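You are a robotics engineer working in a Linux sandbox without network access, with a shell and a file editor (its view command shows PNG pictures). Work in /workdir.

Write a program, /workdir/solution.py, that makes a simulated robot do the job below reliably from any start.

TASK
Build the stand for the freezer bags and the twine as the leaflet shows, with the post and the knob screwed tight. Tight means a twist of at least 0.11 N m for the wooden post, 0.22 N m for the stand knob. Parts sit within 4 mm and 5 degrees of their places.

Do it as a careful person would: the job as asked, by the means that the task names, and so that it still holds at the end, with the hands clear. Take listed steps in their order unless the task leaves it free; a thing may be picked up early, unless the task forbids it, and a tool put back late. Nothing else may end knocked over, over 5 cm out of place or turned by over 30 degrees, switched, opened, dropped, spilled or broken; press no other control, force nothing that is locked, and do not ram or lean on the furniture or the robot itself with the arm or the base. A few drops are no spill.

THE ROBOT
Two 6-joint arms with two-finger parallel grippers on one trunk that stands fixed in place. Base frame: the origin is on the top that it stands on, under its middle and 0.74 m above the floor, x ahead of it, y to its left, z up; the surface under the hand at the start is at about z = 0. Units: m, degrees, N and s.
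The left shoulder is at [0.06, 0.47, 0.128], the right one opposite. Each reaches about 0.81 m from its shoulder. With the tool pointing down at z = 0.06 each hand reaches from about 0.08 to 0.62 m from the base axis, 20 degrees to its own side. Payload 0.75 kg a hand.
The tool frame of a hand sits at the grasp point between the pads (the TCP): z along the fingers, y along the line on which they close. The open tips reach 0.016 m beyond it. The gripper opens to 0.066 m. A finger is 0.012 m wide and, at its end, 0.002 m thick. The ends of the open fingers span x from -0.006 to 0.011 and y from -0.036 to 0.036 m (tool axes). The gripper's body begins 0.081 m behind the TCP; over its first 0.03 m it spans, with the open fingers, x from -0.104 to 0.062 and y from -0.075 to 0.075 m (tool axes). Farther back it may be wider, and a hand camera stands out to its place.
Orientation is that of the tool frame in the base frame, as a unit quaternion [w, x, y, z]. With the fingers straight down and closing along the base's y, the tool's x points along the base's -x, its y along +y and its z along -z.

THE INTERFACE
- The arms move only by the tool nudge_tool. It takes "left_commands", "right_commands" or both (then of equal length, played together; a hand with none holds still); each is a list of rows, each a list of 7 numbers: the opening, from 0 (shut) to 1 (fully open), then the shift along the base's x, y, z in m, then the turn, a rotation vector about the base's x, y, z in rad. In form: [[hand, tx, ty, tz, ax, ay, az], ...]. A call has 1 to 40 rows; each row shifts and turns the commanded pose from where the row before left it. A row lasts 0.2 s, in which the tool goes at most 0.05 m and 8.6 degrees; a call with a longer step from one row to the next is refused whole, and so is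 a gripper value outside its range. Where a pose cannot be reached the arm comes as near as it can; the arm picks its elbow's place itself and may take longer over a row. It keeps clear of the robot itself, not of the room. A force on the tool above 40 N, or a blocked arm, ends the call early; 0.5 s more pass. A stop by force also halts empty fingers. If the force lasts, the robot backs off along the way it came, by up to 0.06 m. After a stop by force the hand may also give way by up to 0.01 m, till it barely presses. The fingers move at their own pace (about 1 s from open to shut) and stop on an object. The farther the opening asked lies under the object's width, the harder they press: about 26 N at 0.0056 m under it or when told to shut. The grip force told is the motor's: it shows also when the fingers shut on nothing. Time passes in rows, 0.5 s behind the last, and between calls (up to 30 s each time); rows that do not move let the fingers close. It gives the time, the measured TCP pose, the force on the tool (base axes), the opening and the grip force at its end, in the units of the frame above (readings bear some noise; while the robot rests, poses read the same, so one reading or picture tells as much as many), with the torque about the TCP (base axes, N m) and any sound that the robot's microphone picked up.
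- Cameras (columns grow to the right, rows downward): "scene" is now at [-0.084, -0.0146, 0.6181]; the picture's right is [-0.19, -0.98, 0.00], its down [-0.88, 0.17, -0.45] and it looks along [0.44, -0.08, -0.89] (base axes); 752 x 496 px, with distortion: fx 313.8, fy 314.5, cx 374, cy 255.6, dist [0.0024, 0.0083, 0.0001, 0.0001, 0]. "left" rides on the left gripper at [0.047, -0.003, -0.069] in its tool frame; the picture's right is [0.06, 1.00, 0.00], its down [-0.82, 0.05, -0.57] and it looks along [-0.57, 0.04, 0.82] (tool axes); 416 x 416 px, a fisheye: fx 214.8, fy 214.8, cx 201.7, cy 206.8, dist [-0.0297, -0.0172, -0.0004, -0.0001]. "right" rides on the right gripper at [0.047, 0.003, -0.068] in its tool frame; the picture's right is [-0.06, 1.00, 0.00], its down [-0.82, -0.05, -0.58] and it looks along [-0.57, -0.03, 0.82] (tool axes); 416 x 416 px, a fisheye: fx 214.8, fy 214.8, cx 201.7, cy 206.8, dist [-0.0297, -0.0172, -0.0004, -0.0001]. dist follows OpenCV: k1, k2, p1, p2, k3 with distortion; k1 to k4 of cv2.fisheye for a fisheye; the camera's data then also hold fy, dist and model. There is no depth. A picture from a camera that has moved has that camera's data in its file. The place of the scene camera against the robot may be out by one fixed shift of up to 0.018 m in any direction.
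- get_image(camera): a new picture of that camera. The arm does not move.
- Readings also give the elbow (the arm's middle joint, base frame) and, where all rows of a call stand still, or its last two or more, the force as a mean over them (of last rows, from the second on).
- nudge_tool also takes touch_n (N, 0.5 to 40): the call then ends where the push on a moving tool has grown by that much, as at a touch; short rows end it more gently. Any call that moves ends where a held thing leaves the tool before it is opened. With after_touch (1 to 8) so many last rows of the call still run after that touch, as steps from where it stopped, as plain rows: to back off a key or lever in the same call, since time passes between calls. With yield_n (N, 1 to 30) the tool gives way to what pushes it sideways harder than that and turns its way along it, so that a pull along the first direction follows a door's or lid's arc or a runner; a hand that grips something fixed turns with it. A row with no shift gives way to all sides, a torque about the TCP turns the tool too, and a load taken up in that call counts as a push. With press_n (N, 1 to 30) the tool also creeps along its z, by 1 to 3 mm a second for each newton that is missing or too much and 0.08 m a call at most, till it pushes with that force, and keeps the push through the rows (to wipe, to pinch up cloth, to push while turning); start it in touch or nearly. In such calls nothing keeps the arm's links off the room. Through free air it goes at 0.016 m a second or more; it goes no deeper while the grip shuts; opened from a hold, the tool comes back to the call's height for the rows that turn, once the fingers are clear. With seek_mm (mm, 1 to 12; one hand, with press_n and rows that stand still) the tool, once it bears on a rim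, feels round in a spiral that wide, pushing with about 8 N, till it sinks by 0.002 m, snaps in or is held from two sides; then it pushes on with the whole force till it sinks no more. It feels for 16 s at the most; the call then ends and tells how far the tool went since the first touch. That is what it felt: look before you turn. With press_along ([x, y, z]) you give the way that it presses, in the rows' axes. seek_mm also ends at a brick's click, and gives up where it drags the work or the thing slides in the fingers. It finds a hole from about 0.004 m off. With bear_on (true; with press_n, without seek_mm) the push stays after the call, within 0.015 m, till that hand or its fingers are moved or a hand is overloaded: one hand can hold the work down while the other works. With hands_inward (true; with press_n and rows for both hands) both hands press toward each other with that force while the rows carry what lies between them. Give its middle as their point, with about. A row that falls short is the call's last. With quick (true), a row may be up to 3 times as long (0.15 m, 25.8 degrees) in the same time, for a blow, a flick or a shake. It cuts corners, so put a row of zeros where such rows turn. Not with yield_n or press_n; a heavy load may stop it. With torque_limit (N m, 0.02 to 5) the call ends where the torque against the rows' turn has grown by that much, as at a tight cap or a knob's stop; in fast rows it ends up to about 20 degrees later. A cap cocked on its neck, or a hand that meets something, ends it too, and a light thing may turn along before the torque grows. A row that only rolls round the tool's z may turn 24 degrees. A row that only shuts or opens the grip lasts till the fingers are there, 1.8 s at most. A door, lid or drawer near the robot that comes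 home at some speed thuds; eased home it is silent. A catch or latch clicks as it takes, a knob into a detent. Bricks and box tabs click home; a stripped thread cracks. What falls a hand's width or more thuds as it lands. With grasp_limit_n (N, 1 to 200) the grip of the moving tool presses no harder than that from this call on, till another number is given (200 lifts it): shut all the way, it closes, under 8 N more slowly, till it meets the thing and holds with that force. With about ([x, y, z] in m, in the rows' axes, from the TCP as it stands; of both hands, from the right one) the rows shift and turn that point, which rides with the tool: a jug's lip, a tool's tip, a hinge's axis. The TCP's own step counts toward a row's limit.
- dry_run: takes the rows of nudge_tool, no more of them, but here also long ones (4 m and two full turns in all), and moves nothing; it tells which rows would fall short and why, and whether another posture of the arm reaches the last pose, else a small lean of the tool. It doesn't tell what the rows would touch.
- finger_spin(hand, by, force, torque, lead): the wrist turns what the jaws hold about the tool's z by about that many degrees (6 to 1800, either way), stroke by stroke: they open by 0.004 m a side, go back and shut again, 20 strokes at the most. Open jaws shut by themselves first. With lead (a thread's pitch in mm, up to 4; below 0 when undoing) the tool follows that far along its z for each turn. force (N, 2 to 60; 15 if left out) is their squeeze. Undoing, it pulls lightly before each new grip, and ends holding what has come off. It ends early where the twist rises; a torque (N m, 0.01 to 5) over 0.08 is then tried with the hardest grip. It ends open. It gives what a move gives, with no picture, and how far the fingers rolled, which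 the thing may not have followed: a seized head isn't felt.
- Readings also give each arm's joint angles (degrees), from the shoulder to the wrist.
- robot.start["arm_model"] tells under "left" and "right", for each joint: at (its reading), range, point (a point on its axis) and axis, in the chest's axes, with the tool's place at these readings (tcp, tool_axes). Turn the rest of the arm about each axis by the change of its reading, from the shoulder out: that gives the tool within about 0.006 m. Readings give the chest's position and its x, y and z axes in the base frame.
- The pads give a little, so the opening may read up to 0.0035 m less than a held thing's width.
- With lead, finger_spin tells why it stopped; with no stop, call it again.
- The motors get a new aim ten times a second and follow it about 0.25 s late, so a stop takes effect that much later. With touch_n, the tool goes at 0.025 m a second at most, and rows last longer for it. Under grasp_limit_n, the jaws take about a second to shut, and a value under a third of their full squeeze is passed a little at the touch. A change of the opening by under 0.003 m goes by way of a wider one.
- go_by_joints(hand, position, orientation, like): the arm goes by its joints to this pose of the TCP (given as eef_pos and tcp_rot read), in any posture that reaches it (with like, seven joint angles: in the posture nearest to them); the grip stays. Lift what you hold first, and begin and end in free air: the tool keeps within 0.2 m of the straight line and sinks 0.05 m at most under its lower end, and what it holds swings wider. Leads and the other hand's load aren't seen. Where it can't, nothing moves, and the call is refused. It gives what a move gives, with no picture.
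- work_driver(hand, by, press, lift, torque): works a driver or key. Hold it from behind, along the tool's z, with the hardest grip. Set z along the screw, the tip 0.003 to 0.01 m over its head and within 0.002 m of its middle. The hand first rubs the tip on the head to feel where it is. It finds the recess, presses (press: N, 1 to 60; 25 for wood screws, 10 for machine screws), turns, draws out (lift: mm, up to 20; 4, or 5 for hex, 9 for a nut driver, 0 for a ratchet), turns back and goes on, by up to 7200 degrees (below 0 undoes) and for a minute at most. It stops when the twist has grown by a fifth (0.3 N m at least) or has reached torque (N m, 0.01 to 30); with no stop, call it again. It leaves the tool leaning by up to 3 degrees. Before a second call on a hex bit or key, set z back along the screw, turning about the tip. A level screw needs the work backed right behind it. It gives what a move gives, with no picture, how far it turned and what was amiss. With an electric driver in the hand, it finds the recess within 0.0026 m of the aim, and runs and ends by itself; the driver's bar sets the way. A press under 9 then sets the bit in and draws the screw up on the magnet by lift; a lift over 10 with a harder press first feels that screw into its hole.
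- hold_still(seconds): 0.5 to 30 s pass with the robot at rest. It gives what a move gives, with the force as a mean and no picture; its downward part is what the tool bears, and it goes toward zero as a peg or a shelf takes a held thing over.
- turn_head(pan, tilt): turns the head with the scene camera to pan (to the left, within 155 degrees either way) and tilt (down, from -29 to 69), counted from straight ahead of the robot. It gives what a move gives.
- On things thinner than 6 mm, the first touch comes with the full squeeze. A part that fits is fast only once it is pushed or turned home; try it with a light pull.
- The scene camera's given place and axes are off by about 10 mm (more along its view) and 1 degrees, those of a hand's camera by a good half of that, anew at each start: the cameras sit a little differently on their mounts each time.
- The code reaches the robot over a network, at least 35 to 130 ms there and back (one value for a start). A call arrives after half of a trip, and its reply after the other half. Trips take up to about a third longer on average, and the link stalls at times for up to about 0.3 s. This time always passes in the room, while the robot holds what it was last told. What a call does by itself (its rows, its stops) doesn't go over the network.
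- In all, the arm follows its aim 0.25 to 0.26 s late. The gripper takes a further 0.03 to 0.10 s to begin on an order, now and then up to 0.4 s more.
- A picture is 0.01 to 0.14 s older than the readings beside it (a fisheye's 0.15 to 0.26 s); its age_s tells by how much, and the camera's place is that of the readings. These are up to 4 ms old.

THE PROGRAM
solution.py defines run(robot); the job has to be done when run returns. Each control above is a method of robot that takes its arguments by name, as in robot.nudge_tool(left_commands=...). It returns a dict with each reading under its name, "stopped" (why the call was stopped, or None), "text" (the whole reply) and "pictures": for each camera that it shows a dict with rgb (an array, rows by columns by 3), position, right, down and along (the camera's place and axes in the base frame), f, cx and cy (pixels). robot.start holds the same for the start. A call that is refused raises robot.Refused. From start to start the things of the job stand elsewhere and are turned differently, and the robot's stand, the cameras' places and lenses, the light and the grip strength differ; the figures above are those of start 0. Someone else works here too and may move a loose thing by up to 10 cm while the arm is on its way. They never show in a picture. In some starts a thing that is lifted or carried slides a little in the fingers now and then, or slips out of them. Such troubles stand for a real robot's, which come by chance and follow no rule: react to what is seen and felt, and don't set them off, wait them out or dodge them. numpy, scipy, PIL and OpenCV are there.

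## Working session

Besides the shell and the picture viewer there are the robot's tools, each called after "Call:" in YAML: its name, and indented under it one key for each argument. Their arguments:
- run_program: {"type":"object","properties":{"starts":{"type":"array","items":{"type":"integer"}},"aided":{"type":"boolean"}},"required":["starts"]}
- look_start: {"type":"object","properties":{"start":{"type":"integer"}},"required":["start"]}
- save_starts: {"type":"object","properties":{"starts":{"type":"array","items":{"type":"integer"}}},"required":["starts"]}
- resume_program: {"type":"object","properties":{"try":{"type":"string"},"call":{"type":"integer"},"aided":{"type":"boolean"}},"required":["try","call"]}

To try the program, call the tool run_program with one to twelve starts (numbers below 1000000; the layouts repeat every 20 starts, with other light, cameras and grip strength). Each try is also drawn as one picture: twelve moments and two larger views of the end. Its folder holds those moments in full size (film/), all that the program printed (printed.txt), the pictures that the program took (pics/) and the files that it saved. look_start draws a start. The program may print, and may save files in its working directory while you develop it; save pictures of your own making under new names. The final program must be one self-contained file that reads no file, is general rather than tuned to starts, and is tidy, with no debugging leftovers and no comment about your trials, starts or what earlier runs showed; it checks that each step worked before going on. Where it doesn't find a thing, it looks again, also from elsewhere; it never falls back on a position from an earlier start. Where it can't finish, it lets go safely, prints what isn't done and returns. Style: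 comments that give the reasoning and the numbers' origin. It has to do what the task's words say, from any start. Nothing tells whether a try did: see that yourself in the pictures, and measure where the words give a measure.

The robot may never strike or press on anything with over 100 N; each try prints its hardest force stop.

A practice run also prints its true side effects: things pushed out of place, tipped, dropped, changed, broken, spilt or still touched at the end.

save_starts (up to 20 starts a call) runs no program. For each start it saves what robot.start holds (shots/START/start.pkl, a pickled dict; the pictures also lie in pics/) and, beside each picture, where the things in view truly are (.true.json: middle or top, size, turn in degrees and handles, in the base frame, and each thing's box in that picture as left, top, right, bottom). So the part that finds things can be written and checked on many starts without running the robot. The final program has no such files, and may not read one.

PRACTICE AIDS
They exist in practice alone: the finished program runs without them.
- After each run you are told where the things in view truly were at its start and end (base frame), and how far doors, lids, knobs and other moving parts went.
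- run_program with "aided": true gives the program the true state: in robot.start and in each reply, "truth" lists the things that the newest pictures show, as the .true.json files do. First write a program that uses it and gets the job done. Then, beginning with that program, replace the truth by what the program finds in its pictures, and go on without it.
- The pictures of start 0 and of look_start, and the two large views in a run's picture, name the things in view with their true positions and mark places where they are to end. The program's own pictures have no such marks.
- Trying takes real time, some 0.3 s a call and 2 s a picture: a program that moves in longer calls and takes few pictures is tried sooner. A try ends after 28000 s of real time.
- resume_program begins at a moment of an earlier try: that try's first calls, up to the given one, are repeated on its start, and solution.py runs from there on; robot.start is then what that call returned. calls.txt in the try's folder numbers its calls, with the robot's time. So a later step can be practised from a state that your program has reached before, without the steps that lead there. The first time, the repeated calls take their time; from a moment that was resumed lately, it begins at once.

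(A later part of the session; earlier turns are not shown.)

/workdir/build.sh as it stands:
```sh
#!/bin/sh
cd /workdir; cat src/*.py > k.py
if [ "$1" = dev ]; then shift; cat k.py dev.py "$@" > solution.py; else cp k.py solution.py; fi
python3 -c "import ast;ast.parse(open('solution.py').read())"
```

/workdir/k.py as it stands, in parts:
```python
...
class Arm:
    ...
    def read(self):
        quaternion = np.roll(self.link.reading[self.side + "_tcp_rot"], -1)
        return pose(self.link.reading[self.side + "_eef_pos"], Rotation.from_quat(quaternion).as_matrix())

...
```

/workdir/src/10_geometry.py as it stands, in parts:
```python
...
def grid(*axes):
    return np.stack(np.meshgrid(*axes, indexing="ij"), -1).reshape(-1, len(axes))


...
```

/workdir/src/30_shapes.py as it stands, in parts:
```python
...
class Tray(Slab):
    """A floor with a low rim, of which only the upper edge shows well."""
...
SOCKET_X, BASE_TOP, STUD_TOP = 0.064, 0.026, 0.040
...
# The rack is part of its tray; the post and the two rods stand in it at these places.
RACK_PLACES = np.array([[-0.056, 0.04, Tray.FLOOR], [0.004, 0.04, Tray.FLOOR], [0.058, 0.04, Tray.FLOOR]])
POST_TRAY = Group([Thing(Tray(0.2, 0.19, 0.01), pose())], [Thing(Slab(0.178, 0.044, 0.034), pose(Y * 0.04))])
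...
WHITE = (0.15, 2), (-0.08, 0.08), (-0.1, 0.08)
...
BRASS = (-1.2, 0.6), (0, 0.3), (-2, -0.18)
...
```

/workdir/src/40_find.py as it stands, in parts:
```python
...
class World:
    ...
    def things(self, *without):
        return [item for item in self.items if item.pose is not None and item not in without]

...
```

```bash
cd /workdir && cat src/40_find.py src/50_robot.py
```

```text
# ---------------------------------------------------------------- finding things

# Where on the table things are looked for: as far as either arm reaches.
TABLE = np.array([[-0.2, -0.62], [0.66, 0.62]])


class Item(Thing):
    """A named thing on the table; its pose is None till it has been seen.

    marks are pairs of a colour and points in its frame that show that colour from any side;
    rests are the ways in which it can rest on the table."""

    def __init__(self, name, shape, marks, rests=(np.eye(4),)):
        super().__init__(shape, None)
        self.name, self.marks, self.rests = name, marks, rests


class Finder:
    """Looks for one item in one view."""

    def __init__(self, view, item, screens, ground):
        self.view, self.item, self.screens, self.ground = view, item, screens, ground
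        self.maps = [view.likeness(colour) for colour, _ in item.marks]

    def tint(self, poses, screens=()):
        """How well the colours suit each pose. The first mark must; the others only add to it."""
        result = 1
        for index, (likeness, (_, points)) in enumerate(zip(self.maps, self.item.marks)):
            points = apply(poses, points)
            pixels = self.view.project(points)
            seen = self.view.shows(pixels)
            if screens:
                seen &= in_sight(self.view.eye, points, screens)
            share = np.sum(sample(likeness, pixels) * seen, -1) / np.maximum(seen.sum(-1), 0.3 * seen.shape[-1])
            result = result * (0.6 + 0.4 * share if index else share)
        return result

    def check(self, guess):
        """Fits the outline from a guess a few pixels off. Gives a score (0 to 1) and the pose."""
        anchor = apply(guess, self.item.marks[0][1].mean(0))
        upright = isinstance(self.item.shape, Round) and abs(guess[2, 2]) > 0.9
        covariance = doubt([0.006, 0.006, 0.003], 0.5 * DEG if upright else [DEG, DEG, 5 * DEG])
        fit = Fit(self.view, self.item.shape, guess, covariance, anchor, self.screens)
        return fit.support * self.tint(fit.pose, self.screens), fit.pose

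    def candidates(self, rest, area):
        """Poses on a grid over the area at which the colours are about right."""
        view, anchor = self.view, apply(rest, self.item.marks[0][1][0])
        # Three pixels apart; the large things, whose marks are wide, get by with five.
        step = 5 if isinstance(self.item.shape, Group) and len(self.item.marks[0][1]) > 2 else 3
        pitch = step * norm(view.eye - np.r_[area.mean(0), anchor[2]]) / view.focal[0]
        places = grid(*[np.arange(*span, pitch) for span in area.T], [anchor[2]])
        places[:, 2] += self.ground(places)
        pixels = view.project(places)
        near = sample(cv2.dilate(self.maps[0], np.ones((7, 7))), pixels) * view.shows(pixels) > 0.5
        upright = isinstance(self.item.shape, Round) and abs(rest[2, 2]) > 0.9
        turns = spin(Z, np.arange(0, 360, 360 if upright else 6) * DEG) @ shifted(rest, -anchor)
        poses = shifted(turns, places[near, None]).reshape(-1, 4, 4)
        return poses, self.tint(poses)

    def sweep(self, area):
        """The best score and pose in the area, over all the ways in which the item can rest."""
        found = [(0, None)]
        for rest in self.item.rests:
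            poses, merit = self.candidates(rest, area)
            if not len(poses):
                continue
            best = np.argsort(-merit)[:min(12000, np.sum(merit >= 0.45 * merit.max()))]
            poses, merit = poses[best], np.sqrt(np.maximum(merit[best], 0))
            # Poses that are seen from about the same side share one outline.
            eyes = apply(inv(poses), [self.view.eye])[:, 0]
            sides = np.round(unit(eyes) * 5) @ [1, 16, 256]
            for side in np.unique(sides):
                outline = self.item.shape.outline(eyes[sides == side].mean(0))
                outlines = placed(poses[sides == side], outline[::1 + len(outline) // 50])
                merit[sides == side] *= edge_merit(self.view, outlines, 3)
            ends = apply(poses, np.vstack([0 * X, X, Z]) * 0.05)
            for _ in range(8):
                best = merit.argmax()
                found.append(self.check(poses[best]))
                merit[norm(ends - ends[best]).max(1) < 0.015] = -1
        return max(found, key=lambda entry: entry[0])


def axis_points(*heights):
    return np.outer(heights, Z)


class World:
    """What is known of the things on the table."""

    def __init__(self):
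        marble = Thing(MARBLE, pose(Z * (BASE_TOP - MARBLE.height)))
        stud = Thing(Round(0.004, STUD_TOP), pose())
        self.stand = Item("marble base", Group([marble], [stud]), [
            (BRASS, grid([-SOCKET_X, SOCKET_X], [0], [BASE_TOP])),
            (WHITE, grid([-0.09, -0.03, 0.03, 0.09], [-0.035, 0.035], [BASE_TOP])),
            (WHITE, grid([-0.03, 0.03], [0], [BASE_TOP]))])
        self.leaflet = Item("leaflet", LEAFLET, [
            (WHITE, apply(BOARD, grid([0, -0.1, 0.1, -0.18, 0.18], [-0.135, -0.01], [Tray.FLOOR])))])
        self.post_tray = Item("post tray", POST_TRAY, [
            (GREEN, grid([0, -0.07, 0.07], [-0.03, -0.07], [Tray.FLOOR])),
            (GREY, grid([-0.078, -0.025, 0.03, 0.078], [0.035], [0.025]))])
        self.refill_tray = Item("refill tray", REFILL_TRAY, [
            (BEIGE, grid([0, -0.08, 0.08], [0.01, 0.07], [Tray.FLOOR])),
            (WOOD, grid([-0.04, 0.04], [-0.05], [BAR_TOP + YOKE.height]))])
        self.post = Item("post", POST, [(WOOD, axis_points(0.08, 0.05, 0.065, 0.095, 0.11, 0.125))])
        self.rods = [Item("rod", ROD, [(((-2, 2), (-0.2, 0.2), (-0.2, 0.2)), axis_points(0.09, 0.06, 0.12, 0.15))])
                     for _ in range(2)]
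        self.roll = Item("bag roll", ROLL, [(BLUE, axis_points(0.09, 0.075, 0.1, 0.002))])
        self.spool = Item("twine spool", SPOOL, [(TWINE, axis_points(0.06, 0.01, 0.025, 0.04, 0.075))])
        self.yoke = Item("yoke", YOKE, [(WOOD, grid([0.02, -0.02, 0.045, -0.045], [-0.008, 0.008], [YOKE.height]))],
                         [pose(Z * (BAR_TOP - Tray.FLOOR))])
        self.knob = Item("knob", KNOB, [(BLACK, grid([0, -0.008, 0.008], [0, -0.008, 0.008], [KNOB.height / 2]))])
        self.trays = [self.post_tray, self.refill_tray]
        # Tall things come first, since they may hide part of the others.
        self.items = [self.stand, self.roll, self.post, *self.trays, self.leaflet, *self.rods,
                      self.spool, self.yoke, self.knob]

    def things(self, *without):
        return [item for item in self.items if item.pose is not None and item not in without]

    def ground(self, places):
        """The height of what a thing at these places rests on."""
        heights = np.zeros(np.shape(places)[:-1])
        for tray in self.trays:
            if tray.pose is not None:
                heights = np.maximum(heights, Tray.FLOOR * (tray.distance(places * FLAT) < 0))
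        return heights


# ---------------------------------------------------------------- the robot


class Trouble(Exception):
    """A step did not work out."""


class Link:
    """The robot's controls, and its newest readings."""

    def __init__(self, robot):
        self.robot, self.reading = robot, robot.start

    def call(self, control, **arguments):
        try:
            reply = getattr(self.robot, control)(**arguments)
        except self.robot.Refused as refusal:
            raise Trouble(f"the robot refused {control}: {refusal}") from refusal
        if "left_eef_pos" in reply:
            self.reading = reply
        return reply

    def picture(self, camera):
        return View(self.call("get_image", camera=camera)["pictures"][camera])


FULL_OPENING = 0.066


class Arm:
    """One arm. Its poses are true ones: the readings, corrected by what its camera has shown."""

    # The motors' readings are off by an angle at each joint (most at the wrist) and a shift.
    SPREAD = np.r_[np.array([1, 0.5, 0.3, 3, 1.8, 1.8]) * DEG, 0.006, 0.004, 0.003]

    def __init__(self, link, side):
        self.link, self.side = link, side
        self.mount = MOUNTS[side]
        self.error = np.zeros(9)
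        self.trim = np.eye(4)  # what the last sight of the base showed beyond that error
        self.command = self.read
        self.opening = min(self.width / FULL_OPENING, 1)

    @property
    def read(self):
        quaternion = np.roll(self.link.reading[self.side + "_tcp_rot"], -1)
        return pose(self.link.reading[self.side + "_eef_pos"], Rotation.from_quat(quaternion).as_matrix())

    @property
    def width(self):
        return self.link.reading[self.side + "_grip_width"]

    @property
    def force(self):
        return np.array(self.link.reading[self.side + "_force"])

    @property
    def tool(self):
        return self.true(self.read)

    def true(self, read):
        return shifted(forward(self.side, joints(self.side, read) + self.error[:6]), self.error[6:]) @ self.trim

    def motors(self, tool):
        """The joint readings at which the tool truly has this pose."""
        return joints(self.side, shifted(tool @ inv(self.trim), -self.error[6:])) - self.error[:6]

    def bearing(self, point):
        return heading(point - SHOULDERS[self.side])

    def sensitivity(self, pivot):
        """How the camera's pose, as a step about the pivot, changes with the error."""
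        frames = np.array(chain(self.side, joints(self.side, self.read) + self.error[:6]))
        axes, points = np.einsum("nij,nj->ni", frames[:, :3, :3], JOINT_AXES), frames[:, :3, 3]
        return np.block([[np.cross(axes, pivot - points).T, np.eye(3)], [axes.T, np.zeros((3, 3))]])

    def camera(self):
        return self.tool @ self.mount

    def look(self):
        # The fisheye's picture is up to 0.26 s old, so the arm has to be at rest first.
        self.link.call("hold_still", seconds=0.5)
        view = self.link.picture(self.side)
        view.pose = self.camera()
        Fingers(self.width).hide(view, self.tool)
        return view

    def play(self, commands, **options):
        """Runs commanded poses as rows. Gives the reason for a stop, or None."""
        for first in range(0, len(commands), 40):
            rows = []
            for command in commands[first:first + 40]:
                rows.append([float(self.opening), *gap(self.command, command, self.command[:3, 3]).tolist()])
                self.command = command
            stopped = self.link.call("nudge_tool", **{self.side + "_commands": rows}, **options)["stopped"]
            if stopped or "press_n" in options:
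                self.command = self.read
            if stopped:
                return stopped
        return None

    def slide(self, target, pace=0.02, **options):
        """Takes the command straight to a pose, pace (m) a row."""
        origin = self.command[:3, 3]
        step = gap(self.command, target, origin)
        count = int(max(norm(step[:3]) / pace, norm(step[3:]) / (7 * DEG))) + 1
        return self.play([moved(self.command, step * (k + 1) / count, origin) for k in range(count)], **options)

    def move(self, tool, pace=0.02, **options):
        """A straight move. The command keeps its present lead, which makes up for the sag."""
        read = self.read
        step = gap(read, forward(self.side, self.motors(tool)), read[:3, 3])
        return self.slide(moved(self.command, step, self.command[:3, 3]), pace, **options)

    def shift(self, vector, pace=0.02, **options):
        return self.slide(shifted(self.command, vector), pace, **options)

    def settle(self, tool, point=(0, 0, 0), within=0.001, tries=8):
        """Edges on against the joints' friction till a point of the tool frame is in place."""
        for _ in range(tries):
            pivot = apply(self.tool, point)
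            step = gap(self.tool, tool, pivot)
            if norm(step[:3] * [1, 1, 0.5]) < within and norm(step[3:]) < 0.4 * DEG + 4 * within:
                return True
            self.slide(moved(self.command, 0.8 * step, pivot), 0.01)
        return False

    def jaws(self, width, **options):
        self.opening = min(width / FULL_OPENING, 1)
        return self.play([self.command] * 3, **options)


class Head:
    """The scene camera. Its error is a shift, and a turn about its own axes."""

    SPREAD = np.r_[[0.013] * 3, [1 * DEG] * 3]

    def __init__(self, link):
        self.link = link
        self.error = np.zeros(6)
        self.trim = np.eye(4)
        self.read = None

    @property
    def tool(self):
        return shifted(self.read @ pose(axes=rot(self.error[3:])), self.error[:3])

    def camera(self):
        return self.tool

    def sensitivity(self, pivot):
        axes = self.read[:3, :3]
        return np.block([[np.eye(3), np.cross(axes.T, pivot - self.read[:3, 3]).T], [np.zeros((3, 3)), axes]])

    def look(self, pan=0, tilt=62):
        if norm(np.subtract(self.link.reading["head pan, tilt"], [pan, tilt])) > 1:
            self.link.call("turn_head", pan=pan, tilt=tilt)
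            self.link.call("hold_still", seconds=0.5)
        view = self.link.picture("scene")
        self.read = view.pose
        view.pose = self.camera()
        return view


class Bearings:
    """A Kalman filter over the marble base's place and the errors of all three cameras.

    The base is large, sharp-edged and level, so each sight of it says where a camera truly is."""

    def __init__(self, base, cameras):
        self.base, self.cameras = base, cameras
        self.covariance = np.diag(np.concatenate([np.zeros(3)] + [c.SPREAD for c in cameras]) ** 2)
        ends = 3 + np.cumsum([len(c.SPREAD) for c in cameras])
        self.slots = {c: slice(end - len(c.SPREAD), end) for c, end in zip(cameras, ends)}
        self.loosen(0.03, 5 * DEG)

    def loosen(self, shift, turn):
        """Allows for the base having moved by about so much."""
        self.covariance[:3, :3] += np.diag([shift, shift, turn]) ** 2

    def sight(self, camera, view, screens=()):
        """Takes in a view of the base and corrects the view's pose. False if it isn't there."""
        camera.trim = np.eye(4)
        view.pose = camera.camera()
        pivot = self.base.foot.copy()
        H = np.zeros((6, len(self.covariance)))
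        H[[0, 1, 5], [0, 1, 2]] = 1
        H[:, self.slots[camera]] = -camera.sensitivity(pivot)
        # What the error model leaves over: 0.7 mm and 0.25 degrees at the tool.
        lever = np.eye(6)
        lever[:3, 3:] = np.cross(np.eye(3), pivot - camera.tool[:3, 3]).T
        jitter = lever @ doubt(0.0007, 0.25 * DEG) @ lever.T
        expected = H @ self.covariance @ H.T + jitter
        fit = search(view, BASE, self.base.pose, expected, screens)
        if fit.support < 0.6 or fit.count < 35:
            return False
        noise = np.linalg.inv(fit.information + 1e-3 * fit.prior)
        measured = noise @ (fit.information + fit.prior) @ fit.step
        gain = self.covariance @ H.T @ np.linalg.inv(expected + noise)
        change = gain @ measured
        self.covariance -= gain @ H @ self.covariance
        self.base.pose = moved(self.base.pose, H[:, :3] @ change[:3], pivot)
        for other, slot in self.slots.items():
            other.error += change[slot]
        seen_from = self.base.pose @ inv(fit.pose) @ view.pose
        camera.trim = inv(camera.tool) @ seen_from @ inv(camera.camera()) @ camera.tool
        view.pose = seen_from
        return True
```

```bash
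cd /workdir && cat dev.py dv.py t8.py e0.py e_full.py
```

```text
# ======== dev hooks
import sys, pickle, time, traceback
np.set_printoptions(precision=4,suppress=True,linewidth=170)
LOG=[]; TRUTH=[None]
_call=Link.call
def _c(self,control,**kw):
    r=_call(self,control,**kw); self.n=getattr(self,'n',0)+1
    if r.get('truth'): TRUTH[0]=r['truth']
    if r.get('stopped'): print(f'   [{self.n}] stopped:',r['stopped'][:200])
    for k in r:
        if not k.startswith(('left_','right_','chest','head p')) and k not in('t','stopped','text','truth','pictures','taken','stops so far') and not k.startswith('stopped') and 'joints allow' not in k: print(f'   [{self.n}]',k,':',r[k])
    if control=='get_image':
        LOG.append(dict(cam=kw['camera'],tag=f'c{self.n}',pic=r['pictures'][kw['camera']],r={k:v for k,v in self.reading.items() if k not in('pictures','text','truth')},truth=r.get('truth'),fits=[]))
    return r
Link.call=_c
def truth(name,near=None):
    T=[t for t in TRUTH[0] if name in t['name']]
    if near is not None: T.sort(key=lambda t:norm(np.array(t['centre'])[:2]-near[:2]))
    return T[0] if T else None
def tstr(name,near=None):
    t=truth(name,near); return t and f"{t['centre']} tilt {t['tilt']} yaw {t['yaw']} z {t['foot_top_z']}"
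def mm(v): return (np.asarray(v)*1e3).round(1)
def dg(v): return (np.asarray(v)/DEG).round(2)
def run(robot):
    so=sys.stdout; sys.stdout=open('out.txt','w',buffering=1)
    try:
        TRUTH[0]=robot.start.get('truth'); experiment(robot)
    except Exception: traceback.print_exc(file=sys.stdout); print('CRASH',file=so)
    finally: pickle.dump(LOG,open('log.pkl','wb')); sys.stdout=so
from k import *
from mont import *
np.set_printoptions(precision=4,suppress=True,linewidth=170)
def mm(v): return (np.asarray(v)*1e3).round(1)
def dg(v): return (np.asarray(v)/DEG).round(2)
def start(i): return pickle.load(open(f'shots/{i}/start.pkl','rb'))
def draw(view,items,s=2,txt='',rgb=None):
    a=big(np.clip(view.rgb if rgb is None else rgb,0,255).astype(np.uint8),s,txt)
    for k,(shape,T) in enumerate(items):
        o=placed(T,shape.outline(apply(inv(T),view.eye))); p=view.project(o[:,0])
        for u in p[view.shows(p)]: cv2.circle(a,tuple((((u+.5)*s-.5)*16).astype(int).tolist()),16,[(255,0,0),(0,255,0),(255,0,255),(0,255,255),(255,255,0)][k%5],-1,cv2.LINE_AA,4)
    return a
from dv import *
import time
N={'marble base':'marble base','post':'wooden post','bag roll':'freezer bag roll','twine spool':'twine spool','yoke':'wooden yoke','knob':'stand knob','post tray':'post tray','refill tray':'refill tray','leaflet':'bag stand leaflet','rod':'pointed rod'}
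ims=[]
fs=sorted(glob.glob('runs/019_*')+glob.glob('runs/020_*'))
if len(sys.argv)>1: fs=[f for f in fs if f[-2:] in sys.argv[1:]]
for f in fs:
    l=load(f[5:])[0]; v=View(l['pic']); W=World(); out=[]; t0=time.time()
    for it in W.items:
        F=Finder(v,it,W.things(it),W.ground if not isinstance(it.shape,Group) else (lambda p:0))
        if it in W.rods: s,T=F.check(W.post_tray.pose@pose(RACK_PLACES[1+W.rods.index(it)]))
        else: s,T=F.sweep(TABLE)
        it.pose=T; ts=[t for t in l['truth'] if t['name']==N[it.name]]
        if it is W.stand:
            t=ts[0]; b=pose(np.array(t['centre'])*FLAT,rot(Z*t['yaw']*DEG)); e=norm(T[:2,3]-b[:2,3]); fit=search(v,it.shape,b,doubt([.015,.015,.01],.015)); v.pose=b@inv(fit.pose)@v.pose; it.pose=b
        else: e=min([norm((apply(T,Y*.0965) if it is W.leaflet else T[:3,3])[:2]-t['centre'][:2]) for t in ts]+[.999])
        y=(heading(T[:3,0])/DEG-ts[0]['yaw']+180)%360-180 if ts and it in W.trays else 0
        out.append(f"{it.name.split()[-1][:4]} {s:.2f} {e*1e3:3.0f}"+(f' Y{y:.0f}' if abs(y)>4 else ''))
    print(f[-2:],'|'.join(out),f'{time.time()-t0:.0f}s'); ims.append(draw(v,[(i.shape,i.pose) for i in W.items],1.3,f[-2:])[:520,100:880])
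mont(ims[:4],2)
def setup(robot,sides='lr'):
    link=Link(robot); L,R,H=Arm(link,'left'),Arm(link,'right'),Head(link)
    T0={n:truth(n) for n in ['marble','wooden post','yoke','knob','spool','roll']}; T0['rods']=[t for t in TRUTH[0] if 'rod' in t['name']]
    t=T0['marble']; base=Thing('base',BASE,pose(np.array(t['centre'])*FLAT+Z*.002,rot(Z*t['yaw']*DEG))); B=base.foot.copy()
    K=Bearings(base,[L,R,H]); K.covariance[:3,:3]=np.diag([.0003,.0003,.005])**2
    for A in (L,R):
        A.command[:3,:3]=DOWN
        A.mount,s=find_mount(View(robot.start['pictures'][A.side]),A.side,A.width); print('mount',s)
        A.home=pose([.28,.42 if A is L else -.42,.28],DOWN); go(A,A.home)
    for A in [a for a in (R,L) if a.side[0] in sides]:
        d=(B-SHOULDERS[A.side])*FLAT; C=B-unit(d)*max(0,norm(d)-.5)
        go(A,pose(C+Z*.23,aimed(A.bearing(B),0,0)))
        for z,roll in ((.17,0),(.17,-90),(.17,90),(.11,0)):
            go(A,pose(C+Z*z,aimed(A.bearing(B),0,roll*DEG)))
            t=time.time(); print(K.sight(A,A.look()),dg(A.error[:6]),mm(A.error[6:]),mm(A.trim[:3,3]),dg(rotvec(A.trim[:3,:3])),time.time()-t)
        go(A,pose(C+Z*.23,aimed(A.bearing(B),0,0)))
        if A is R: go(A,A.home)
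    return link,L,R,H,K,base,T0
def go(A,T):
    a,b=joints(A.side,A.command),A.motors(shifted(T,Z*.006)); n=int(max(abs(b-a)/DEG/[2,2,3,4,4,5]))+1
    p0,p1=A.command[:3,3],forward(A.side,b)[:3,3]
    return A.play([pose(p0+(p1-p0)*t,forward(A.side,a+(b-a)*t)[:3,:3]) for t in np.arange(1,n+1)/n])
def held_fit(A,v,shape,G,s=.003,t=3):
    f=search(v,shape,A.tool@G,doubt(s,t*DEG),pivot=A.tool[:3,3]); G=inv(A.tool)@f.pose
    print('  held',round(f.support,2),round(f.count),'foot',mm(G[:3,3]),'axis',dg(G[:3,2][:2]),'world mid',mm(apply(f.pose,Z*shape.height/2)),'tilt',dg(f.pose[:2,2]))
    return G
def pick(A,shape,P,h,axes,name,lift=.05,open_=.066):
    T=pose(P[:3,3]+Z*h,axes); up=shape.height-h+.03
    A.jaws(open_)
    go(A,shifted(T,Z*(up+.03))); A.move(shifted(T,Z*up)); A.settle(shifted(T,Z*up),within=.002)
    v=A.look(); f=search(v,shape,P,doubt([.002,.002,.001],.3*DEG)); print(name,'seen',f.support,mm(f.pose[:3,3]),dg(f.pose[:2,2]),tstr(name,P[:3,3]))
    A.move(T,.01); print(A.settle(T),mm(A.tool[:3,3]-T[:3,3])); G=inv(A.tool)@P; A.look()
    A.jaws(0); print('w',A.width,tstr(name,P[:3,3])); A.look()
    A.move(shifted(T,Z*lift),.008); G=held_fit(A,A.look(),shape,G,.001,2); print(tstr(name,P[:3,3]))
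    return G
def tool_for(G,Q,p):
    Rr=rot(swing(Q@G[:3,2],Z))@Q; return pose(p-Rr@G[:3,3],Rr)

def lower(A,G,Q,S,z0,z1,verbose=True):
    zs=np.r_[np.arange(z0,z1,-.004),z1]
    for za,zb in zip(zs[:-1],zs[1:]):
        p=(A.tool@G)[:3,3]; st=gap(A.tool,tool_for(G,Q,S+Z*za),p)*.7; st[2]+=zb-za
        A.slide(moved(A.command,st,p),.005)
        if verbose: print('  lower',mm((A.tool@G)[:3,3]-S),dg((A.tool@G)[:2,2]),dg(joints(A.side,A.command)-joints(A.side,A.read)))
def push(A,G,S,name,n=30,step=.003,stall=2):
    c=0
    for i in range(n):
        z=A.tool[2,3]; A.shift(-Z*step,.003); c=c+1 if z-A.tool[2,3]<.0005 else 0
        if c>=stall: break
    print('  push',i,mm((A.tool@G)[:3,3]-S),A.force,tstr(name,S))
def roll(A,a,step=20,**o):
    n=int(abs(a)/step+.999); c=A.command.copy(); return A.play([c@pose(axes=rot(Z*a*DEG*(k+1)/n)) for k in range(n)],**o)
def tq(A): return round(float(np.array(A.link.reading[A.side+'_wrist_torque'])@A.read[:3,2]),3)
def screw(A,S,name,w,top):
    link=A.link
    for s in range(6):
        for k in range(4):
            st=roll(A,75,10,torque_limit=.08)
            if st or k%2: print(s,k,'tq',tq(A),A.force,mm(A.tool[:3,3]-S),tstr(name),truth('marble')['yaw'],truth('marble')['centre'],link.reading['t'])
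            if st: break
        if st: break
        A.jaws(w+.014); roll(A,-300); print('free tq',tq(A),mm(A.tool[:3,3]-S)); A.jaws(0)
    print('n',link.n)
    for k in range(16):
        roll(A,4,2); print('tq',tq(A),dg(joints(A.side,A.read)[5]),dg(joints(A.side,A.command)[5]),truth(name)['yaw'],truth(name)['foot_top_z'],truth('marble')['yaw'],truth('wooden post')['yaw'])
        if abs(tq(A))>top: break
class Stand:
    def outline(self,eye):
        return np.concatenate([BASE.outline(eye),placed(pose(Z*.024),POST.outline(eye-Z*.024))])
def experiment(robot):
    link,L,R,H,K,base,T0=setup(robot); B=base.foot*FLAT
    P=pose(np.array(T0['wooden post']['centre'])*FLAT+Z*.004)
    G=pick(L,POST,P,.12,aimed(L.bearing(P[:3,3]),0,0),'wooden post')
    Q=aimed(L.bearing(B),0,-150*DEG)
    go(L,tool_for(G,Q,B+Z*.09)); L.move(tool_for(G,Q,B+Z*.065),.005)
    v=L.look(); K.sight(L,v,[Thing('',POST,L.tool@G)]); G=held_fit(L,v,POST,G,.001,1); B=base.foot*FLAT
    lower(L,G,Q,B,.065,.041,0); print(tstr('wooden post')); push(L,G,B,'wooden post')
    screw(L,B,'wooden post',.024,.18)
    L.jaws(.05); L.shift(Z*.08); 
    def resync(A):
        c=shifted(A.read,Z*.004); link.call('go_by_joints',hand=A.side,position=c[:3,3].tolist(),orientation=link.reading[A.side+'_tcp_rot']); A.command=c
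    post=Thing('',POST,pose(B+Z*.026))
    for t,sx in zip(T0['rods'],(-1,1)):
        P=pose(np.array(t['centre'])*FLAT+Z*.004)
        G=pick(L,ROD,P,.15,aimed(L.bearing(P[:3,3]),0,0),'rod',open_=.035)
        S=apply(base.pose,X*sx*SOCKET_X)*FLAT; Q=aimed(L.bearing(B),0,0)
        go(L,tool_for(G,Q,S+[0,.07,.06])); go(L,tool_for(G,Q,S+Z*.06))
        v=L.look(); K.sight(L,v,[Thing('',ROD,L.tool@G),post]); G=held_fit(L,v,ROD,G,.001,1)
        lower(L,G,Q,S,.055,.024,0); push(L,G,S,'rod'); L.look(); L.jaws(.03); L.shift(Z*.08,.01); print('released',tstr('rod',S),link.n)
    go(L,L.home)
    for name,shape,sx,h in (('roll',ROLL,1,.095),('spool',SPOOL,-1,.08)):
        P=pose(np.array(T0[name]['centre'])*FLAT); az=R.bearing(P[:3,3])
        go(R,pose(P[:3,3]+Z*.27,aimed(az,.6,0)))
        G=pick(R,shape,P,h,aimed(az,.6,0),name,lift=.2)
        S=apply(base.pose,X*sx*SOCKET_X)*FLAT; Q=aimed(R.bearing(S),.6,0)
        go(R,tool_for(G,Q,S+Z*.215))
        v=R.look(); G=held_fit(R,v,shape,G,.001,1)
        lower(R,G,Q,S,.21,.17,0); R.look(); print(tstr(name)); R.move(tool_for(G,Q,S+Z*.04),.008); print(tstr(name)); push(R,G,S,name); R.look(); R.jaws(.066); print(tstr(name))
        R.shift(Z*.15,.01); R.look(); print('released',tstr(name,S),link.n)
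    t=T0['yoke']; P=pose(np.array(t['centre'])-Z*.005,rot(Z*t['yaw']*DEG))
    T=pose(P[:3,3]+Z*.01,aimed(t['yaw']*DEG+np.pi,0,0))
    go(R,shifted(T,Z*.22)); go(R,shifted(T,Z*.05)); f=search(R.look(),YOKE,P,doubt([.003,.003,.001],[.003,.003,.03])); print('yoke',f.support,mm(f.pose[:3,3]),t)
    R.move(T,.005); R.settle(T); R.jaws(0); print(R.width); G=inv(R.tool)@P; R.move(shifted(T,Z*.21),.01); G=held_fit(R,R.look(),YOKE,G,.002,2); print(tstr('yoke'))
    goal=pose(B+Z*.22,base.pose[:3,:3]@rot(Z*np.pi))@inv(G); go(R,goal); G=held_fit(R,R.look(),YOKE,G,.002,2)
    Q=(base.pose@pose(axes=rot(Z*np.pi))@inv(G))[:3,:3]
    lower(R,G,Q,B,.215,.189); print(tstr('yoke')); R.look(); push(R,G,B,'yoke'); R.look(); R.jaws(.06); R.shift(Z*.06,.01); R.look(); print(tstr('yoke'),link.n)
    go(R,R.home)
    P=pose(np.array(T0['knob']['centre'])*FLAT); az=R.bearing(P[:3,3])
    go(R,pose([.35,-.15,.25],aimed(az,0,0)));go(R,pose([.41,-.1,.1],aimed(az,0,150*DEG)))
    G=pick(R,KNOB,P,.02,aimed(az,0,150*DEG),'knob',lift=.04)
    go(R,pose([.37,-.15,.1],aimed(az,0,150*DEG)));go(R,pose([.35,-.15,.25],aimed(az,0,0)))
    Q=aimed(R.bearing(B),0,-150*DEG); go(R,tool_for(G,Q,B+Z*.215)); G=held_fit(R,R.look(),KNOB,G,.002,2)
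    lower(R,G,Q,B,.21,.189); print(tstr('knob')); R.look(); push(R,G,B,'knob'); R.look()
    screw(R,B,'knob',.036,.6); R.jaws(.06); R.shift(Z*.05); R.look(); go(R,R.home); H.look()
```

```bash
cd /workdir && cat mont.py && python3 - <<'E'
import re
s=open('src/30_shapes.py').read()
s=s.replace("[[-0.056, 0.04, Tray.FLOOR], [0.004, 0.04, Tray.FLOOR], [0.058, 0.04, Tray.FLOOR]]","[[0.056, 0.04, Tray.FLOOR], [-0.004, 0.04, Tray.FLOOR], [-0.058, 0.04, Tray.FLOOR]]")
open('src/30_shapes.py','w').write(s)
s=open('src/40_find.py').read()
s=s.replace("""            (BRASS, grid([-SOCKET_X, SOCKET_X], [0], [BASE_TOP])),
            (WHITE, grid([-0.09, -0.03, 0.03, 0.09], [-0.035, 0.035], [BASE_TOP])),
            (WHITE, grid([-0.03, 0.03], [0], [BASE_TOP]))])""","""            (WHITE, grid([-0.03, 0.03, -0.09, 0.09], [0, -0.035, 0.035], [BASE_TOP]))])""")
open('src/40_find.py','w').write(s)
s=open('t8.py').read()
s=s.replace("        it.pose=T; ts=","        if T is None: out.append(it.name+' NONE'); continue\n        it.pose=T; ts=")
s=s.replace("for i in W.items]","for i in W.things()]")
open('t8.py','w').write(s)
E
./build.sh; python3 t8.py
```

```text
import sys,pickle,cv2,numpy as np,glob
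def mont(ims,cols,out='v/a.png'):
    h=max(i.shape[0] for i in ims); w=max(i.shape[1] for i in ims)
    rows=(len(ims)+cols-1)//cols; M=np.zeros((rows*h,cols*w,3),np.uint8)
    for k,i in enumerate(ims): M[k//cols*h:k//cols*h+i.shape[0],k%cols*w:k%cols*w+i.shape[1]]=i
    cv2.imwrite(out,M[...,::-1])
def load(run): return pickle.load(open(glob.glob(f'runs/{run}/log.pkl')[0],'rb'))
def big(a,s,txt=''):
    a=cv2.resize(np.ascontiguousarray(a),None,fx=s,fy=s,interpolation=cv2.INTER_CUBIC if s>1 else cv2.INTER_AREA)
    cv2.putText(a,txt,(3,14),0,0.5,(255,255,0),1); return a
if __name__=='__main__':
    log=load(sys.argv[1]); s=float(sys.argv[2]); cols=int(sys.argv[3])
    idx=[int(a) for a in sys.argv[4:]] or range(len(log))
    ims=[]
    for i in idx:
        a=log[i]['pic']['rgb']
        if a.shape[1]>416: a=a[:416,168:584]
        ims.append(big(a,s,f"{i} {log[i]['cam']} {log[i]['tag']}"))
    mont(ims,cols)
21 base 0.85   3|roll 0.89   8|post 0.57  14|tray 0.95  18|tray 0.95   8|leaf 0.70 999|rod 0.36  18|rod 0.34  22|spoo 0.90   4|yoke 0.98   6|knob 0.50 240 5s
22 base 0.93  23|roll 0.97   2|post 0.75  15|tray 0.98   3|tray 1.00  14|leaf 0.87 999|rod 0.68   4|rod 0.83   2|spoo 0.80   3|yoke 0.98   2|knob 1.00   3 4s
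23 base 0.89  19|roll 0.94   2|post 0.68   4|tray 0.97   5|tray 1.00   7|leaf 0.94 999|rod 0.94   4|rod 0.73   4|spoo 0.71   3|yoke 0.57 481|knob 0.38 406 4s
24 base 0.86   8|roll 0.70   1|post 0.54   1|tray 1.00   2|tray 0.99   4|leaf 0.93 999|rod 0.84   5|rod 0.93   6|spoo 0.71   3|yoke 1.00   6|knob 0.74   1 3s
25 base 0.94  14|roll 0.87   4|post 0.78  10|tray 0.83   4|tray 1.00   2|leaf 0.92 999|rod 0.59   2|rod 0.70   3|spoo 0.90   3|yoke 0.97   3|knob 0.41 701 4s
26 base 0.96  15|roll 0.89   2|post 0.62   2|tray 0.88   3|tray 0.80   2|leaf 0.73 999|rod 0.57   2|rod 0.87   6|spoo 0.49   4|yoke 0.64   3|knob 0.99   8 3s
27 base 0.86  10|roll 0.87   6|post 0.63   3|tray 0.94   3|tray 0.98  11|leaf 0.42 999|rod 0.40   6|rod 0.71   6|twine spool NONE|yoke NONE|knob 1.00   1 4s
28 base 0.97   9|roll 0.86   5|post 0.73   5|tray 0.99   4|tray 0.99   4|leaf 0.92 999|rod 0.51   4|rod 0.75   8|spoo 0.77  12|yoke 0.94   2|knob 1.00   6 4s
29 base 0.78  11|roll 0.75   3|post 0.72   6|tray 1.00   3|tray 0.98  14|leaf 0.86 999|rod 0.66   6|rod 0.85   6|spoo 0.79   0|yoke 1.00   2|knob 1.00   4 4s
30 base 0.85  11|roll 0.62   1|post 0.62   1|tray 0.98   8|tray 0.94   2|leaf 0.83 999|rod 0.46   6|rod 0.72   7|spoo 0.79   9|yoke 0.44 542|knob 1.00   2 3s
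31 base 0.89   7|roll 0.95   1|post 0.77  11|tray 0.96   6|tray 0.95   2|leaf 0.90 999|rod 0.56   8|rod 0.48   9|spoo 0.79   0|yoke 0.97   1|knob 1.00   3 4s
32 base 0.98  10|roll 0.85   1|post 0.82   7|tray 0.95   5|tray 1.00   3|leaf 0.69 999|rod 0.90   2|rod 0.87   1|spoo 0.24 231|yoke NONE|knob 0.75   2 4s
33 base 0.80   8|roll 0.96   4|post 0.67   5|tray 0.95  16|tray 1.00   5|leaf 0.70 999|rod 0.56  17|rod 0.51  17|spoo 0.11 217|yoke NONE|knob 0.95   2 4s
34 base 0.87   8|roll 0.83   3|post 0.71   2|tray 0.95   8|tray 0.98   2|leaf 0.84 999|rod 0.80   2|rod 0.59   7|spoo 0.81   2|yoke 0.91   2|knob 0.94   1 5s
35 base 0.87  15|roll 0.75   3|post 0.68   5|tray 0.88   1|tray 1.00   2|leaf 0.76 999|rod 0.60   2|rod 0.63   3|spoo 0.64   4|yoke 0.95   2|knob 0.95   2 4s
36 base 0.72  20|roll 0.79   4|post 0.70   3|tray 0.89   2|tray 0.82   7|leaf 0.69 469|rod 0.75   6|rod 0.86   6|spoo 0.50   3|yoke 0.97   4|knob 0.94   7 5s
37 base 0.86   9|roll 0.90   4|post 0.75   3|tray 0.91   4|tray 0.98   8|leaf 0.91 999|rod 0.79   2|rod 0.88   1|spoo 0.68   5|yoke 0.97   4|knob 0.83   4 5s
38 base 0.87  21|roll 0.84   2|post 0.72   4|tray 0.95   4|tray 0.98   2|leaf 0.98   3|rod 0.39   9|rod 0.76   5|spoo 0.74   7|yoke 1.00   2|knob 0.94   2 4s
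39 base 0.82   9|roll 0.92   1|post 0.77   3|tray 0.96   5|tray 0.93   1|leaf 0.97 999|rod 0.75   3|rod 0.79   3|spoo 0.85   3|yoke 0.74   4|knob 1.00   6 5s
46 base 0.72  16|roll 0.53   2|post 0.73   4|tray 0.85  12|tray 0.94   1|leaf 0.49 999|rod 0.51  15|rod 0.60  11|spoo 0.28 345|yoke 0.32 542|knob 1.00   2 4s
```

```bash
cd /workdir && python3 t8.py 21 23 25 27 >/dev/null; cp v/a.png v/b.png; python3 t8.py 30 32 33 46 > /dev/null
```

```text
(no output)
```

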